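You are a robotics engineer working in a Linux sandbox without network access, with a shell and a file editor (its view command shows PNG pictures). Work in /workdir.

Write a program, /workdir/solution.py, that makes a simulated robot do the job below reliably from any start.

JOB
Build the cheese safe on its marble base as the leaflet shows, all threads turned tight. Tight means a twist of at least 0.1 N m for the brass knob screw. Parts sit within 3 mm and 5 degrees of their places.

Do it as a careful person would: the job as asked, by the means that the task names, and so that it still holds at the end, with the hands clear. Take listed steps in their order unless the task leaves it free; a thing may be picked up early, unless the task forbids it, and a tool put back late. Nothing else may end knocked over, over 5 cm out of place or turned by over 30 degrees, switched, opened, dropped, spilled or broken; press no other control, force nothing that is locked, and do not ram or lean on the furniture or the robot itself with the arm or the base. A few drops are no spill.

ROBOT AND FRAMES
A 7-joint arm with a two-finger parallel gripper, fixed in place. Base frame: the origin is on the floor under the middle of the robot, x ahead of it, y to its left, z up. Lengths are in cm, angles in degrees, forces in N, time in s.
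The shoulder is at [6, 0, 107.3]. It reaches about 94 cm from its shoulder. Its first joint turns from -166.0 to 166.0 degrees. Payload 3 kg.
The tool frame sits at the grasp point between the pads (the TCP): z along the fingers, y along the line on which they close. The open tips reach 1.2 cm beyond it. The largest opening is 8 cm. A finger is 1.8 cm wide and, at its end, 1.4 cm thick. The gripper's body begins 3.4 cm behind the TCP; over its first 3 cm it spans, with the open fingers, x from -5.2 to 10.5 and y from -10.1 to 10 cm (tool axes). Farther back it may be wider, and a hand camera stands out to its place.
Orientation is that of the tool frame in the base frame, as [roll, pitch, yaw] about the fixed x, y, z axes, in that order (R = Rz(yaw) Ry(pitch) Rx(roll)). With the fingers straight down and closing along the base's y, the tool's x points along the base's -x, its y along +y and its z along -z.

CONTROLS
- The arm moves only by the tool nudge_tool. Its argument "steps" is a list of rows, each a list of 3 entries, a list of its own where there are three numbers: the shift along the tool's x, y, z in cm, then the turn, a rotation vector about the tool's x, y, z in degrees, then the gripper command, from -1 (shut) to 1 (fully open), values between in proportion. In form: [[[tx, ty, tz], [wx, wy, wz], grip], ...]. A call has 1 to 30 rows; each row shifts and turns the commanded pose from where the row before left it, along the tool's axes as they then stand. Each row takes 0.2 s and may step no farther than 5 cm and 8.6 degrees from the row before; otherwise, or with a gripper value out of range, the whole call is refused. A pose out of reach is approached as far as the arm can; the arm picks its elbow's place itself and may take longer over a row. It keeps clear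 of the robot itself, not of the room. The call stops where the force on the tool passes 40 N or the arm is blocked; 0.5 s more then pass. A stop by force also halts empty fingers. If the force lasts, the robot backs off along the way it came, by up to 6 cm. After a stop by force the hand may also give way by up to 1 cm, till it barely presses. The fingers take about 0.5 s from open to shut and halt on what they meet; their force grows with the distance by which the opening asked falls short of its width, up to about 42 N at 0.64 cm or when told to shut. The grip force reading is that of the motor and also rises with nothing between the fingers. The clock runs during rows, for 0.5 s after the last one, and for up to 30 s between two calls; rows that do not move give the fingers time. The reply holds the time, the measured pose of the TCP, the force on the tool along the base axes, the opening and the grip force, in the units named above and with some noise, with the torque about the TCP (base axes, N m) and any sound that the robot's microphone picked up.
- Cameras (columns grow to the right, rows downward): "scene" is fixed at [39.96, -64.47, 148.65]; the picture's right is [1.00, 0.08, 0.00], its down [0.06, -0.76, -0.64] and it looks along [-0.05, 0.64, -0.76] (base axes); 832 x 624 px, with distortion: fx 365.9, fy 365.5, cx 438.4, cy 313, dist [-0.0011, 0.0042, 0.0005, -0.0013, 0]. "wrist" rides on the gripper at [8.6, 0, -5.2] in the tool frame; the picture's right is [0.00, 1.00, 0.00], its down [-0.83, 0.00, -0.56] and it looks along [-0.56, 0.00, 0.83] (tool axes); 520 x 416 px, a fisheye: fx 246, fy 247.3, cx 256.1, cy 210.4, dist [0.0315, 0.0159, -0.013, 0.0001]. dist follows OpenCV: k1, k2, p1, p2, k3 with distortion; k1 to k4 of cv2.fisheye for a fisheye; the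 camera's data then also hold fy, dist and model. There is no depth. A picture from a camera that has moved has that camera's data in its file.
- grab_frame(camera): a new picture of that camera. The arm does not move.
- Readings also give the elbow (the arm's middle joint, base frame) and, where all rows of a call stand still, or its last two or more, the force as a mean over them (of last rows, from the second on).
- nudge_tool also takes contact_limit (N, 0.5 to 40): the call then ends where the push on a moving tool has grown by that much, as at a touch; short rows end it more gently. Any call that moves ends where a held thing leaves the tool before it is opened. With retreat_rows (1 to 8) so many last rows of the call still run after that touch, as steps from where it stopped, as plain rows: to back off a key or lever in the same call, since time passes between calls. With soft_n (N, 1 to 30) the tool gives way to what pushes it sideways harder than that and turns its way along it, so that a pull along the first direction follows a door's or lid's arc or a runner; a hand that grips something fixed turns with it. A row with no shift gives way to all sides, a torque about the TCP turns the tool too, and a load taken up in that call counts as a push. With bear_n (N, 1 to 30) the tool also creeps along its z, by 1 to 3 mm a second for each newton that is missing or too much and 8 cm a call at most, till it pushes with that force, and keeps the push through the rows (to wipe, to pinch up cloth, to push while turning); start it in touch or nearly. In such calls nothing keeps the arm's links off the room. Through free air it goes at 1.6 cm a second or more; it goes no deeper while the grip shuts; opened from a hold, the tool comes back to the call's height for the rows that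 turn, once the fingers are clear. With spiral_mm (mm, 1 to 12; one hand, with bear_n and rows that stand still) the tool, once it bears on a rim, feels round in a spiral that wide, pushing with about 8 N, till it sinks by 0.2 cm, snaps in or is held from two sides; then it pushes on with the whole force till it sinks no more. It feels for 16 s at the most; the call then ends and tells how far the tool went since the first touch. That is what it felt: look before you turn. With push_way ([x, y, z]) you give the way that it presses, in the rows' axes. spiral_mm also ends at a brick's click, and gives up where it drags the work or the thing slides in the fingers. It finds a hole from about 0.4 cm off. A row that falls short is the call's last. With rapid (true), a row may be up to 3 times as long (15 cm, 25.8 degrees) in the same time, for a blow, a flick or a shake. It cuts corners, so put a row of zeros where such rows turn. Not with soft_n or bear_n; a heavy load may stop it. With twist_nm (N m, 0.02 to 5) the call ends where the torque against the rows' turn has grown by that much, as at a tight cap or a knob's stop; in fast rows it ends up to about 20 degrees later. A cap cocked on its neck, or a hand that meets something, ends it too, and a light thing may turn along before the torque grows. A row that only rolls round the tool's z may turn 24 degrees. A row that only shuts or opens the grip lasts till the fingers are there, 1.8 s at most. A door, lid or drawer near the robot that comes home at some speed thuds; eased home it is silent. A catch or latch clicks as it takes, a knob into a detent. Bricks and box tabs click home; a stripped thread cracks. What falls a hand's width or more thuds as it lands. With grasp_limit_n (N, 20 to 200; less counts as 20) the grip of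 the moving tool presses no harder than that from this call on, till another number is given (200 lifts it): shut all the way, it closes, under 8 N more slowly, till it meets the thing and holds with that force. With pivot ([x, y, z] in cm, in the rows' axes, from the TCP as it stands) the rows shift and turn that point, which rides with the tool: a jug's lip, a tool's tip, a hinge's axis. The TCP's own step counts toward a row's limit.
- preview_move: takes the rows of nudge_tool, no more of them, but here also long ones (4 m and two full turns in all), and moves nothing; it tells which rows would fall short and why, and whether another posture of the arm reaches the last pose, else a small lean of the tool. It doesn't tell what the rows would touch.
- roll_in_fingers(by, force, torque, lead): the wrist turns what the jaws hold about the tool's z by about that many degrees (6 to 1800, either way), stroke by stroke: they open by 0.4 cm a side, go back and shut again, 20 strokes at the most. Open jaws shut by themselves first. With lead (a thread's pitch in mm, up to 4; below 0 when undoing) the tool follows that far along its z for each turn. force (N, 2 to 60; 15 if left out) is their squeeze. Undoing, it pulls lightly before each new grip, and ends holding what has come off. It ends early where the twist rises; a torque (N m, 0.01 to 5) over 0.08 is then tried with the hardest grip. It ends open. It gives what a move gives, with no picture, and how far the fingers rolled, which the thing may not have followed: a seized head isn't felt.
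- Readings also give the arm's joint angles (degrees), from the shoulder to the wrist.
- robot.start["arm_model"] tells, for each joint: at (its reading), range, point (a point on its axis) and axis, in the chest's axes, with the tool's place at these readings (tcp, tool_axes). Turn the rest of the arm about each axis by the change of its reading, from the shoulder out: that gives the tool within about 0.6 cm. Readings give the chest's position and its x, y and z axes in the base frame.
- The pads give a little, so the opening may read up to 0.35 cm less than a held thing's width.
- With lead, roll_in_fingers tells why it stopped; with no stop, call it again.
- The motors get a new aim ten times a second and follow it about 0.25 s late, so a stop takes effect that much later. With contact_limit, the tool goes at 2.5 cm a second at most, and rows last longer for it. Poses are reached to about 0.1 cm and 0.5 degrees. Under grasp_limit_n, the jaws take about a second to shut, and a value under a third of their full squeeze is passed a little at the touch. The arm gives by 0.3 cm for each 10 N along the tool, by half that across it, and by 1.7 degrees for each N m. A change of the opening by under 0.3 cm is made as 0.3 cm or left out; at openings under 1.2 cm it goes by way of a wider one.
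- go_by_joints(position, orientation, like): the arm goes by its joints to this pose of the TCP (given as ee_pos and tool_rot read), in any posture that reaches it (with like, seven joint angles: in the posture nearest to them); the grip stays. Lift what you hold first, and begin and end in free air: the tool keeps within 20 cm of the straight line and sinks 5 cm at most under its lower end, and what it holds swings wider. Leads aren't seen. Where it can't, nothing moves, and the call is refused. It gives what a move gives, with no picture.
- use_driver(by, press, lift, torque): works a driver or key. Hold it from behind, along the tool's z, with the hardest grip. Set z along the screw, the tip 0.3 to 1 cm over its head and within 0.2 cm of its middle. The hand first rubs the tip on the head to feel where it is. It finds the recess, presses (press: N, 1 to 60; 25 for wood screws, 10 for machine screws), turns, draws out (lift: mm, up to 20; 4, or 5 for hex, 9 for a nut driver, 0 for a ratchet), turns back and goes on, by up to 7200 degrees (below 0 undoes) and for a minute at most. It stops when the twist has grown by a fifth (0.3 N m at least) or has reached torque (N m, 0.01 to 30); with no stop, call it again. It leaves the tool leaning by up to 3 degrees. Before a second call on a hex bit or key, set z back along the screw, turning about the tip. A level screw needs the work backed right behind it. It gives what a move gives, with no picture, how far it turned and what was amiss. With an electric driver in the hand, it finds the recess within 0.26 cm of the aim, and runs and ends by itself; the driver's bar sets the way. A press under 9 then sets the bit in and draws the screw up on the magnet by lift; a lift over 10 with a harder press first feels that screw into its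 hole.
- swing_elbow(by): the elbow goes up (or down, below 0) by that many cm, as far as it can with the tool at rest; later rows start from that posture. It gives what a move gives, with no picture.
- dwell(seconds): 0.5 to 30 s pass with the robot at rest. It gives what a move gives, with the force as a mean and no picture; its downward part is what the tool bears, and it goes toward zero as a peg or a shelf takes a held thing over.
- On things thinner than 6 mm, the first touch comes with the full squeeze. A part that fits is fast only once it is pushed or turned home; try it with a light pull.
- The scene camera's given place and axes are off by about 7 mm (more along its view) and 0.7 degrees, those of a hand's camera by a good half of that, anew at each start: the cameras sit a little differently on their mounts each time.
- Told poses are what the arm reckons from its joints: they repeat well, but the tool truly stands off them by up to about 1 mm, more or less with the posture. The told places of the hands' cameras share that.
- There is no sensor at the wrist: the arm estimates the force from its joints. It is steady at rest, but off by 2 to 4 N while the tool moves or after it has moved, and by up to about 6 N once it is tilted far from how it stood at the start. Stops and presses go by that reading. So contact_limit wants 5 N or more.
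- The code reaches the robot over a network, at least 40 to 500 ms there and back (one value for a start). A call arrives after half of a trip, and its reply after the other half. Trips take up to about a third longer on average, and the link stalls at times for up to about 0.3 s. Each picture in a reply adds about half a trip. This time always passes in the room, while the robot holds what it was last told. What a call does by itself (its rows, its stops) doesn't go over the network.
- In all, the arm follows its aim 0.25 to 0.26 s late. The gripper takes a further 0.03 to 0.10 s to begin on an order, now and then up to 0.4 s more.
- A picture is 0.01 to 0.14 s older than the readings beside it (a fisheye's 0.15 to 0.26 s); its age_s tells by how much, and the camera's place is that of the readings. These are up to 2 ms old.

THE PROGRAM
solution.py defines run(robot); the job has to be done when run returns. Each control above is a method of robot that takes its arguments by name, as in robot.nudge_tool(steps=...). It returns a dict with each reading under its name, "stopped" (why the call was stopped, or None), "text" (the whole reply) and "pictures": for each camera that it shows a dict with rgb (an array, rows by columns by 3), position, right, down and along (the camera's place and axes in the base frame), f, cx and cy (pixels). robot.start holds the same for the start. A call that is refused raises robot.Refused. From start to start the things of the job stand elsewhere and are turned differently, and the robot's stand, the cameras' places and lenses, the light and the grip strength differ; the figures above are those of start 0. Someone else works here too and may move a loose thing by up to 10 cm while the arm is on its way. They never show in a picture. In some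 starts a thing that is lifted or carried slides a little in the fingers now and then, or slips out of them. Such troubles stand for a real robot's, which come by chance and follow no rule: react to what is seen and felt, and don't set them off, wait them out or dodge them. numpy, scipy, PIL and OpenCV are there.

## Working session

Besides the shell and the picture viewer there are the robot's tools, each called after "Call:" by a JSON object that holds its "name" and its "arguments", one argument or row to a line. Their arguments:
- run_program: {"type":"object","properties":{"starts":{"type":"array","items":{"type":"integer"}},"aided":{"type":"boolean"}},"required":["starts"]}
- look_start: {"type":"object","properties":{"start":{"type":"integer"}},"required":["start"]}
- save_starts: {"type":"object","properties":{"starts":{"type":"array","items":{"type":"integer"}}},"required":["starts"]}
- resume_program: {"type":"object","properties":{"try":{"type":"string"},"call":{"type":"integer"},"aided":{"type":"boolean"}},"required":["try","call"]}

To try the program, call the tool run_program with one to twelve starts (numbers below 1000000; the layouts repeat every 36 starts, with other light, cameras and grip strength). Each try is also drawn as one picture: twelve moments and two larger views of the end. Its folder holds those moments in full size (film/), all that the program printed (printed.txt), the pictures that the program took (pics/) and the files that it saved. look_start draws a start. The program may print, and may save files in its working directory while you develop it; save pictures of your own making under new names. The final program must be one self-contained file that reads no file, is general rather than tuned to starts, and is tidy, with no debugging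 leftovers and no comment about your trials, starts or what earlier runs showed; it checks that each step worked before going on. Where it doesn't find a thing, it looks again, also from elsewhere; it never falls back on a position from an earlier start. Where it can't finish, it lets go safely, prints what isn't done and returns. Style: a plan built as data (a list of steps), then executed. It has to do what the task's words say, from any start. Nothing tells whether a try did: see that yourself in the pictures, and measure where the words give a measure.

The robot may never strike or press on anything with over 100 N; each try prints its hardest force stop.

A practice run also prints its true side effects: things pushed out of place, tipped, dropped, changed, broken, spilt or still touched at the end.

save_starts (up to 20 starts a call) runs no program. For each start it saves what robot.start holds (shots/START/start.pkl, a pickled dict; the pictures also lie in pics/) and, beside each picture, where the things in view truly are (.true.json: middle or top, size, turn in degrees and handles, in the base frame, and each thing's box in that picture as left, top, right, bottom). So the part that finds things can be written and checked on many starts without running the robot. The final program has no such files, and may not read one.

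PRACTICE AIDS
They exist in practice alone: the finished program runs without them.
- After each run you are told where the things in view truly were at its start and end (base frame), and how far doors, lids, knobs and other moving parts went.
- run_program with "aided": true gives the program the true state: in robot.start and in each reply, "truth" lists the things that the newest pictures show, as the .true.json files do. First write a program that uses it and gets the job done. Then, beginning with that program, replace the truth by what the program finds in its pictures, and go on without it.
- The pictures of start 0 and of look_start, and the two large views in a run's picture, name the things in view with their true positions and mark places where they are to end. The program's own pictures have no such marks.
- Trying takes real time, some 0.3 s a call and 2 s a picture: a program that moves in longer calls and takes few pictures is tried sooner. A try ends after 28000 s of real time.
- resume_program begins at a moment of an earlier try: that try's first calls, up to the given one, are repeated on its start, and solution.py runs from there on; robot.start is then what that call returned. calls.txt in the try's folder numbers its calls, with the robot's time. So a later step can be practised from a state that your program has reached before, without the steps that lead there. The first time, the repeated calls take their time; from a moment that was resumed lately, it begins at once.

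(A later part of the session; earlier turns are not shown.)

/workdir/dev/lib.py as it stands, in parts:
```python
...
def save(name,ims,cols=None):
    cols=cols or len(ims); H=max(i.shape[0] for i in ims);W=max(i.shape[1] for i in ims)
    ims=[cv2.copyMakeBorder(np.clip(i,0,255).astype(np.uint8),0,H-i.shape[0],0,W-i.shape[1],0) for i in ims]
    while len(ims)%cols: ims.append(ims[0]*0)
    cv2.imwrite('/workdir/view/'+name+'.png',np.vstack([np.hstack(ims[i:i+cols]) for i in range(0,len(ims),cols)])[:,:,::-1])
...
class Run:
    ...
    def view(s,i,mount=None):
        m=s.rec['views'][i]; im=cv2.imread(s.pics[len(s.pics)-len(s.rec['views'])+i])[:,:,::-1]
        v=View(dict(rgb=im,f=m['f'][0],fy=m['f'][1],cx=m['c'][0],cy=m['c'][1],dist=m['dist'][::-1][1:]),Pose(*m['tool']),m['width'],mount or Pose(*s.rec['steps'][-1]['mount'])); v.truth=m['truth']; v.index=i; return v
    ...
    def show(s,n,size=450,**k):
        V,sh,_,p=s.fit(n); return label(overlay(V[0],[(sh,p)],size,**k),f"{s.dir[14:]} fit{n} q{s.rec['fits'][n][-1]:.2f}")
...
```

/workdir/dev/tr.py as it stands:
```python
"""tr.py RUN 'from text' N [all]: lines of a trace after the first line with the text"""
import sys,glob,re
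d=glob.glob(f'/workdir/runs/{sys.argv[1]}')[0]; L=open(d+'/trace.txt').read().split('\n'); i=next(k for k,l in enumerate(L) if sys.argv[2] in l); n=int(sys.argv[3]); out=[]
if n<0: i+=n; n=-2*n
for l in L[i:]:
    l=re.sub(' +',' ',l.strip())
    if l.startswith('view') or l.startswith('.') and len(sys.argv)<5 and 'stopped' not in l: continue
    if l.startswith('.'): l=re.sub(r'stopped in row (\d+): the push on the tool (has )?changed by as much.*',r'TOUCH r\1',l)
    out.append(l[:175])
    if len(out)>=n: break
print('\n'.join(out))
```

View /workdir/view/t.png

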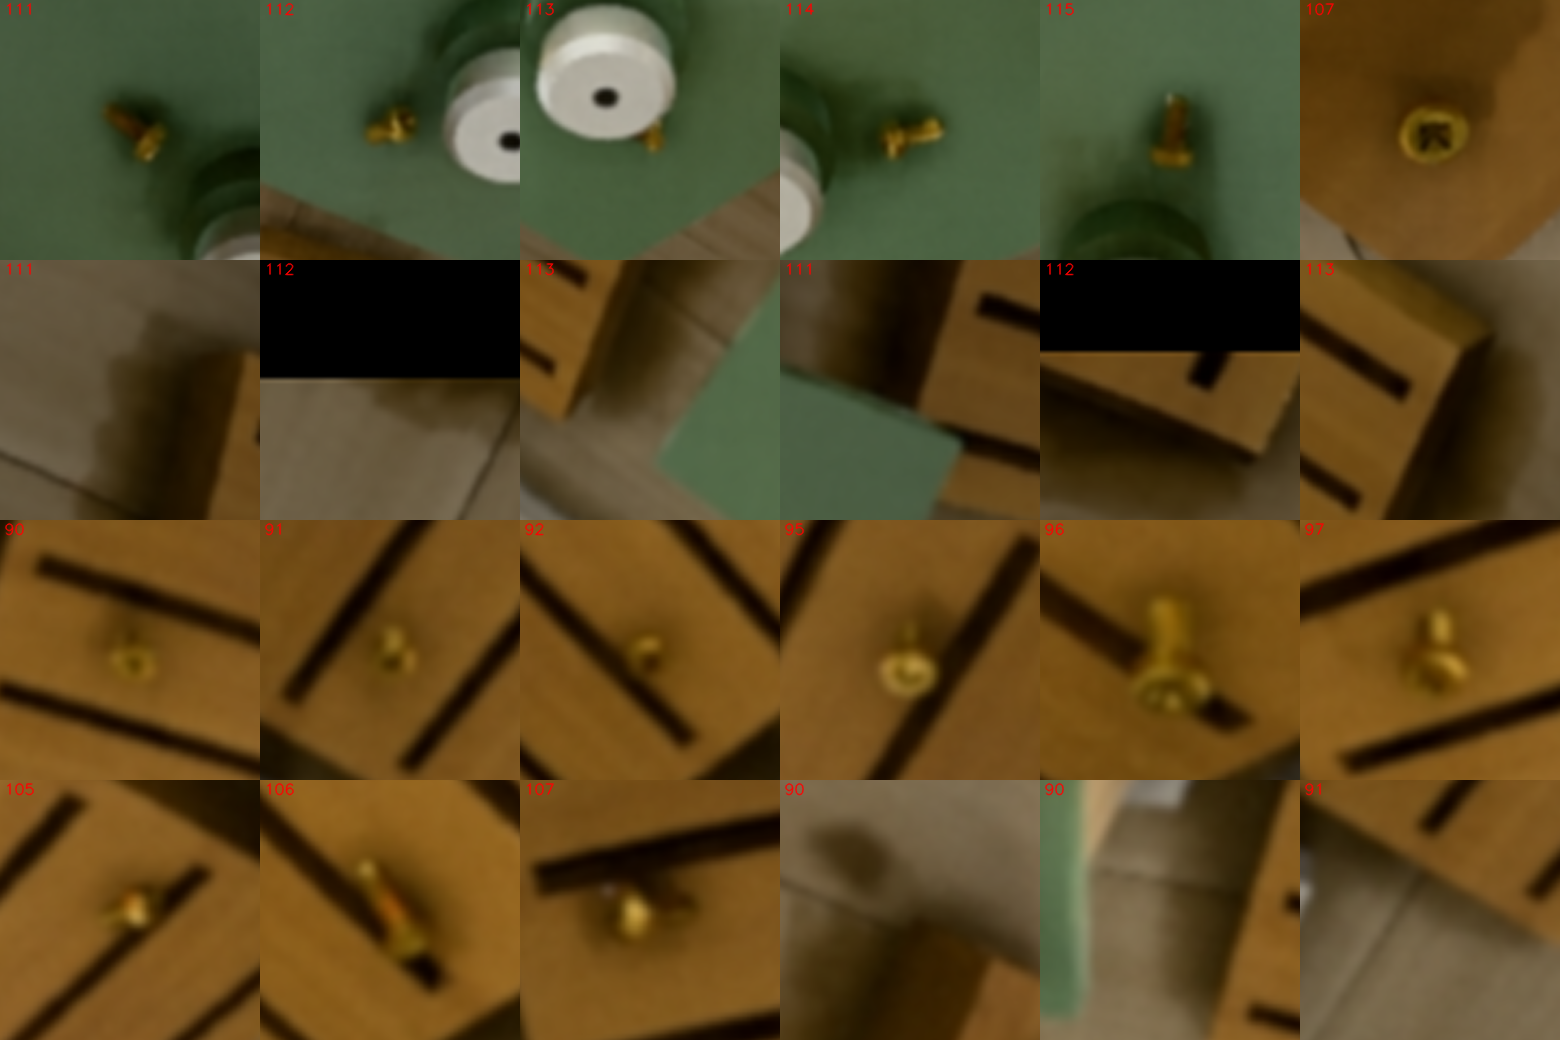

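```bash
cd /workdir && python3 dev/tr.py 052_start16 'STEP run the screw' 46 | cut -c1-150; python3 dev/tr.py 052_start18 'STEP put on the knob' 26 | grep -v ' base \|^\.' | cut -c1-150
```

```text
STEP run the screw into the knob call 358 cpu 105
grasp screw yaw 90.0 tilt 10.0 (0.36, 10.0, 0.0) [0. 0. 2.76] to base 0.0
fit 278 block [97] q0.75 n144 [ 0.01 0.01 -0.01 0. 0. 0.01] | [72.36 21.67 74.02] -56.23 T [-0.04 -0.03 0.07] -0 tilt 0
fit 279 block [98] q0.89 n55 [-0.08 -0.03 -0.01 0. 0. 0.14] | [72.29 21.64 74.01] -56.09 T [-0.11 -0.06 0.06] -0 tilt 0
. 367 899.8 [69.84, 19.98, 79.87] [-180.0, 9.7, -146.1] [0.0, -0.1, 0.4] 2.37 stopped in row 12: the force on the tool changed by as much as was asked
width screw 0.94
fit 280 base [99] q0.85 n239 [-0.04 0.02 -0.03 0. 0. 0.03] | [46.73 45.41 73.99] 45.63 T [-0.07 0.01 -0.03] -90 tilt 0
fit 281 held screw [99] q0.85 n34 [ 0.07 0.05 0.01 -0. 0. 0. ] | [46.66 45.42 93.92] -44.46 T [-0.04 0.01 -0.08] 1 tilt 0
fit 282 held screw [100] q1.00 n34 [ 0.02 0.02 0. -0. -0. -0. ] | [46.67 45.38 91.49] -44.47 T [-0.03 -0.03 -0.11] 1 tilt 0
fit 283 base [100] q0.79 n213 [-0.01 -0.02 -0.02 0. 0. 0.01] | [46.73 45.4 74.01] 45.63 T [-0.07 -0. -0.02] -90 tilt 0
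. 380 925.1 [46.69, 45.31, 92.81] [179.8, 10.1, -134.5] [2.1, 0.3, 0.2] 0.94 stopped in row 3: the force on the tool changed by as much as was asked; 
down screw [0. 0. 0.] 0.0 -0.06
fit 284 base [101] q0.84 n249 [ 0.03 0.02 -0.04 0. 0. -0.09] | [46.76 45.42 73.99] 45.55 T [-0.04 0.02 -0.04] -90 tilt 0
fit 285 base [102] q0.90 n232 [ 0. -0.01 -0.02 0. 0. 0.02] | [46.76 45.41 74.01] 45.57 T [-0.04 0.01 -0.02] -90 tilt 0
. 397 1057.9 [46.8, 45.42, 92.61] [179.6, 0.1, -86.8] [-0.1, 0.2, 1.3] 0.0 stopped in row 15: the force on the tool changed by as much as was asked; t
screw top 0.39
STEP tighten the screw call 398 cpu 108
fit 286 block [103] q0.88 n114 [ 0.08 0.09 -0. 0. 0. -0.3 ] | [72.37 21.73 74.02] -56.39 T [-0.03 0.03 0.07] -0 tilt 0
fit 287 block [104] q0.78 n120 [ 0.01 -0.06 -0. 0. 0. -0.04] | [72.38 21.67 74.02] -56.43 T [-0.02 -0.03 0.07] -0 tilt 0
fit 288 driver [103, 104] q0.63 n164 [-0. 0.05 -0. -0.4 0.81 0. ] | [74.88 23.38 74.52] -56.43 T [0.32 0.25 0.02] 95 tilt 86
grasp driver yaw 90.0 tilt 0.0 (1.0, 0.91, 0.91) [ 0. 0. 17.7] to block 0.0
fit 289 block [105] q0.88 n113 [0.02 0.01 0. 0. 0. 0.1 ] | [72.4 21.68 74.02] -56.33 T [ 0. -0.02 0.07] -0 tilt 0
fit 290 block [106] q0.81 n116 [ 0.01 0. -0.02 0. 0. 0.04] | [72.42 21.68 74.01] -56.29 T [ 0.02 -0.02 0.06] -0 tilt 0
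width driver 3.15
fit 291 base [107] q0.83 n235 [-0.02 -0.05 -0.01 0. 0. -0.1 ] | [46.75 45.37 74.01] 45.47 T [-0.05 -0.03 -0.01] -91 tilt 0
fit 292 held driver [107] q0.54 n81 [ 0.04 -0.35 -0. -0.9 -0.08 0. ] | [46.73 45.01 94.19] 3.26 T [-0.03 0.2 0.28] 90 tilt 87
fit 293 held driver [108] q0.60 n81 [-0. -0.05 -0. -0.13 0.01 -0. ] | [46.78 45.22 91.92] 3.28 T [0.02 0.24 0.32] 90 tilt 87
fit 294 base [108] q0.84 n227 [-0. 0.02 -0.02 0. 0. 0.01] | [46.74 45.39 74.01] 45.48 T [-0.06 -0.01 -0.02] -91 tilt 0
driven 139.0 the twist has grown 0.23
fit 295 held driver [109] q0.58 n81 [ 0. -0.06 -0. -0.16 -0.01 0. ] | [46.73 45.35 92. ] 3.16 T [0.07 0.25 0.3 ] 99 tilt 86
fit 296 base [109] q0.86 n227 [-0. 0.02 -0.03 0. 0. -0. ] | [46.74 45.41 74. ] 45.48 T [-0.06 0.01 -0.03] -91 tilt 0
driven 5.0 the twist has grown 0.25
fit 297 held driver [110] q0.59 n81 [-0.01 -0.07 -0. -0.19 0.03 -0. ] | [46.65 45.38 92.03] 2.73 T [-0.02 0.23 0.33] 99 tilt 86
fit 298 base [110] q0.85 n227 [-0.02 -0. -0.01 0. 0. 0.04] | [46.72 45.4 74.01] 45.52 T [-0.08 0. -0.01] -90 tilt 0
driven 104.0 the twist has grown 0.24
fit 299 held driver [111] q0.64 n81 [-0.01 -0.02 -0. -0.03 0.05 0. ] | [46.63 45.37 92.02] 3.17 T [-0.04 0.22 0.32] 98 tilt 86
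fit 300 base [111] q0.85 n226 [ 0.01 0.01 -0.02 0. 0. -0. ] | [46.73 45.41 74. ] 45.52 T [-0.07 0.01 -0.02] -90 tilt 0
driven 51.0 the twist has grown 0.24
fit 301 held driver [112] q0.57 n81 [ 0. -0.02 0. -0.07 -0.02 -0. ] | [46.72 45.38 91.97] 2.94 T [0.06 0.25 0.27] 99 tilt 86
fit 302 base [112] q0.86 n227 [ 0.04 -0.01 -0.03 0. 0. -0.04] | [46.77 45.4 74. ] 45.48 T [-0.03 0. -0.03] -90 tilt 0
driven 0.0 the twist has grown 0.25
fit 303 held driver [113] q0.57 n81 [-0.02 -0.03 0. -0.1 0.07 0. ] | [46.75 45.44 92. ] 2.74 T [0.09 0.23 0.3 ] 98 tilt 86
fit 304 base [113] q0.85 n227 [ 0.01 0.04 -0.02 0. 0. -0.02] | [46.78 45.45 74. ] 45.46 T [-0.02 0.05 -0.02] -90 tilt 0
driven 112.0 the bit has found no recess 0.66
TROUBLE tighten the screw the screw did not come tight
fit 305 block [114] q0.99 n83 [-0.03 -0.02 -0.01 0. 0. -0.11] | [72.39 21.66 74.02] -56.4 T [-0.01 -0.04 0.07] -0 tilt 0
STEP put on the knob call 472 cpu 97
fit 204 knob [139] q0.68 n99 [ 0.01 -0.15 0. 0. 0. 0. ] | [81.74 21.43 74. ] 0.0 T [ 0.04 -0.07 0. ] 25 tilt 0
fit 205 knob [140] q0.77 n99 [ 0. -0.02 0.01 0. 0. 0. ] | [81.74 21.42 74.01] 0.0 T [ 0.04 -0.08 0.01] 25 tilt 0
width knob 3.24
fit 207 held knob [141] q0.87 n71 [-0.01 0. 0.01 -0.07 0.02 -0. ] | [51.47 42.96 93.15] -73.88 T [-0.03 -0.03 0.05] 25 tilt 1
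fit 208 held knob [142] q0.82 n72 [ 0. 0.01 0.02 0.22 -0.37 -0. ] | [51.52 42.99 90.67] -73.9 T [-0.08 -0.01 -0.03] 25 tilt 0
stuck knob [0. 0. 0.] [ 0. 0.02 -0.16]
fit 210 held knob [143] q0.85 n71 [-0.01 -0.01 0. -0.13 0.12 0. ] | [51.51 42.99 90.66] -73.9 T [ 0.02 -0. 0.06] 25 tilt 1
stuck knob [0. 0. 0.] [ 0.02 -0.09 -0.18]
fit 212 held knob [144] q0.88 n72 [ 0. -0. 0.01 0.04 -0.11 -0. ] | [51.57 42.94 90.65] -73.89 T [-0.03 -0.06 0.05] 25 tilt 0
stuck knob [0. 0.1 0. ] [-0.06 0.19 0.04]
fit 214 held knob [145] q0.90 n70 [-0.1 -0.07 0.08 -0.6 0.82 0. ] | [51.56 42.98 90.73] -73.89 T [-0.12 -0.11 0.13] 25 tilt 0
stuck knob [ 0. -0.1 0. ] [ 0.02 -0.17 -0.08]
fit 216 held knob [146] q0.87 n70 [ 0.01 0.01 -0.01 0.04 -0.09 -0. ] | [51.43 42.93 90.61] -73.86 T [-0.08 -0.08 0.11] 25 tilt 1
```

```bash
cd /workdir && grep -h 'held driver\| driver \[' runs/052_start1[3458]/trace.txt runs/051*/trace.txt | sed 's/  */ /g' | cut -c1-135 | awk 'NR%2==1' | head -14; python3 dev/tr.py 052_start16 'TROUBLE tighten' 14 a | cut -c1-150; grep -A2 -h 'twist has grown' runs/052_start16/trace.txt | head -1; cat > /tmp/t.py <<'E'
exec(open('/workdir/dev/lib.py').read())
R=Run('052_start16'); ims=[R.show(288,400),R.show(292,400),R.show(295,400)]
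print([ (t['centre'],t['yaw'],t['tilt']) for i in range(0,115,6) for t in R.view(i).truth if t['name']=='cross screwdriver'])
R=Run('052_start15'); n=[i for i,f in enumerate(R.rec['fits']) if f[0]=='driver']; ims+=[R.show(k,400) for k in n[:3]]
save('t',ims,3)
E
python3 /tmp/t.py
```

```text
 fit 177 driver [141, 142] q0.69 n163 [-0.03 0.04 0. -0.66 0.66 -0. ] | [74.87 23.07 74.45] -33.95 T [ 0.29 0.29 -0.05] 94 tilt 86
 fit 182 held driver [146] q0.66 n80 [-0. 0.02 -0. 0.07 -0. -0. ] | [52.29 50.92 92.1 ] 2.54 T [ 0.05 0.31 -0.1 ] 92 tilt 87
 fit 186 held driver [148] q0.62 n80 [-0.01 0.02 0. 0.09 0.04 -0. ] | [74.87 23.06 78.83] -33.88 T [ 0.26 0.18 -0.08] 98 tilt 86
 fit 188 driver [149] q0.80 n82 [-0.02 -0.04 0.01 -1.53 0.7 0. ] | [74.87 22.96 74.45] -33.82 T [ 0.29 0.24 -0.05] 90 tilt 85
 fit 169 held driver [136] q0.69 n80 [-0.05 0.04 -0. 0.12 0.13 0. ] | [47.57 46.44 94.36] 3.08 T [-0.02 0.36 0.06] 98 tilt 86
 fit 173 held driver [138] q0.71 n80 [ 0. 0.02 -0. 0.09 0.03 -0. ] | [74.57 26.37 81.51] -17.95 T [0.18 0.43 0.01] 96 tilt 86
down driver [0. 0. 0.] 0.0 -0.01
 fit 243 driver [161, 162] q0.72 n164 [ 0.05 0.01 -0. -0.72 0.39 0. ] | [69.74 12.91 74.5 ] -41.01 T [0.3 0.24 0. ] 94 tilt 86
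 fit 248 held driver [166] q0.57 n80 [ 0.01 0.02 0. 0.09 -0.02 0. ] | [51.53 43. 92.04] -1.74 T [ 0.02 0.32 -0.06] 93 tilt 86
 fit 253 held driver [168] q0.69 n80 [-0.01 0.01 -0. 0.03 0.02 -0. ] | [69.74 12.99 81.48] -41.02 T [ 0.28 0.27 -0.02] 100 tilt 86
down driver [0. 0. 0.] 0.0 -0.01
 fit 145 driver [92, 93] q0.72 n166 [ 0.02 0.01 -0. -0.98 -0.05 0. ] | [68.82 31.45 74.56] -7.54 T [0.11 0.33 0.06] 93 tilt 86
 fit 150 held driver [97] q0.68 n80 [ 0.01 0.04 -0. 0.19 -0.05 -0. ] | [42.12 55.83 92.04] 12.11 T [0.05 0.32 0.04] 93 tilt 86
 fit 154 held driver [99] q0.60 n81 [ 0.02 0.04 -0. 0.15 -0.08 0. ] | [68.94 31.53 79.09] -7.37 T [ 0.13 0.27 -0.01] 102 tilt 86
TROUBLE tighten the screw the screw did not come tight
. 447 1363.0 [46.65, 45.9, 110.93] [-179.7, 0.4, -128.5] [0.85, 0.67, -1.68] 3.11
. 448 1365.2 [46.65, 45.88, 113.46] [-179.7, 0.4, -128.5] [0.59, -0.17, -1.21] 3.11
. 449 1372.1 [74.96, 23.72, 99.34] [179.9, 1.5, -145.9] [-0.1, 0.1, -1.2] 3.11
. 450 1373.5 [75.18, 23.61, 99.29] [-180.0, 1.5, -145.8] [-0.24, -0.59, -1.76] 3.11
fit 305 block [114] q0.99 n83 [-0.03 -0.02 -0.01 0. 0. -0.11] | [72.39 21.66 74.02] -56.4 T [-0.01 -0.04 0.07] -0 tilt 0
fit 306 held driver [114] q0.41 n86 [ 0.31 0.18 -1.59 -0.43 0.54 0. ] | [75.29 23.7 79.91] -55.85 T [ 0.92 0.16 -0.79] 124 tilt 85
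. 452 1375.7 [75.1, 23.47, 99.25] [180.0, 1.5, -146.3] [0.79, 0.11, -0.46] 3.11
. 453 1378.0 [75.1, 23.52, 96.99] [179.9, 1.5, -146.3] [1.26, -0.09, 2.29] 3.11
fit 307 held driver [115] q0.42 n81 [ 0.08 0.08 0. 0.17 -0.19 0. ] | [74.96 23.52 79.2 ] -56.36 T [ 0.57 -0.03 0.8 ] 124 tilt 85
fit 308 block [115] q0.98 n83 [-0.04 0.01 -0.01 0. 0. 0.06] | [72.35 21.67 74.01] -56.35 T [-0.05 -0.03 0.06] -0 tilt 0
. 455 1380.2 [75.1, 23.56, 96.99] [180.0, 1.5, -146.3] [1.28, -2.02, 6.87] 3.11
. 456 1381.7 [75.09, 23.54, 97.0] [180.0, 1.5, -146.3] [1.4, -0.5, -0.1] 3.11 stopped in row 4: the force on the tool changed by as much as was asked;
stuck driver [0. 0. 0.] [-0.05 0.11 0.69]
  . 420 1133.4 [46.7, 45.32, 109.04] [-179.6, 0.8, -75.1] [0.2, 1.3, 0.5]  3.13 the twist has grown turned: 139.0
[([74.7, 23.2, 84.8], -151.0, 86), ([74.7, 23.2, 84.8], -151.0, 86), ([74.7, 23.2, 84.8], -151.0, 86), ([74.7, 23.2, 84.8], -151.0, 86), ([74.7, 23.2, 84.8], -151.0, 86), ([74.7, 23.2, 84.8], -151.0, 86), ([74.7, 23.2, 84.8], -151.0, 86), ([74.7, 23.2, 84.8], -151.0, 86), ([74.7, 23.2, 84.8], -151.0, 86), ([74.7, 23.2, 84.8], -151.0, 86), ([46.7, 45.2, 101.9], -87.0, 87), ([74.5, 23.6, 91.0], -180.0, 85)]
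```

View /workdir/view/t.png

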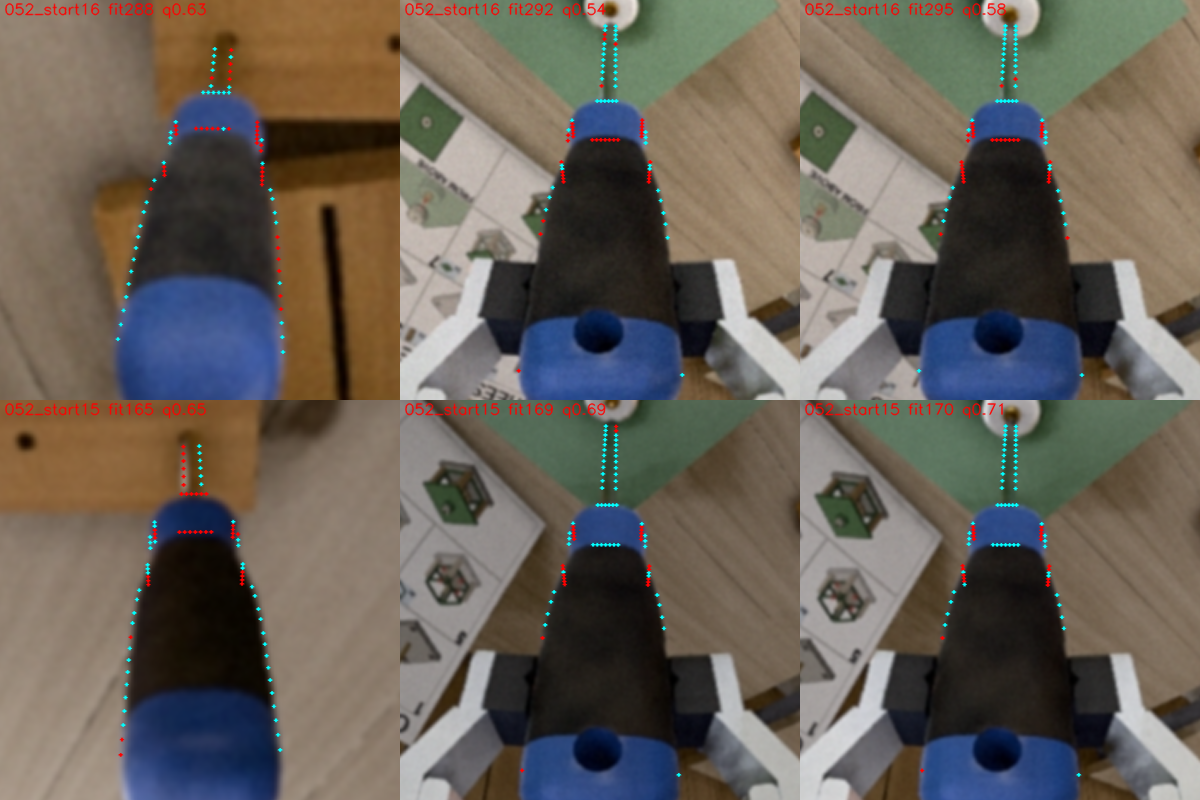

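```bash
cd /workdir; wc -l src/*.py; ls dev; ls -d */ | head -30
```

```text
   105 src/a_geometry.py
   149 src/b_shapes.py
   144 src/c_parts.py
   211 src/d_vision.py
   186 src/e_search.py
   154 src/e_tracing.py
   255 src/f_arm.py
   389 src/g_bench.py
   669 src/h_hands.py
   258 src/i_job.py
  2520 total
build.py
cal.py
dbg.py
drops.py
drops2.py
e1.py
e2.py
e3.py
e4.py
e5.py
e5lib.py
e6.py
e7.py
e8.py
e9.py
geo.py
layouts.py
lib.py
m1.py
m2.py
m3.py
m4.py
m5.py
mont.py
plot.py
shots.py
sub.py
sum.py
sv.py
t_chart.py
t_find.py
t_find29.py
t_fuzz.py
t_groove.py
t_joint.py
t_knob.py
t_plan.py
t_rack.py
t_rack2.py
t_search.py
t_skew.py
t_skew2.py
t_smoke.py
t_smoke2.py
t_table.py
tables.pkl
tile.py
tr.py
tr.sh
truth.py
x1.py
x10.py
x11.py
x2.py
x3.py
x4.py
x5.py
x6.py
x7.py
x8.py
x9.py
xlib.py
dev/
pics/
runs/
shots/
src/
src_v1/
start0/
view/
```

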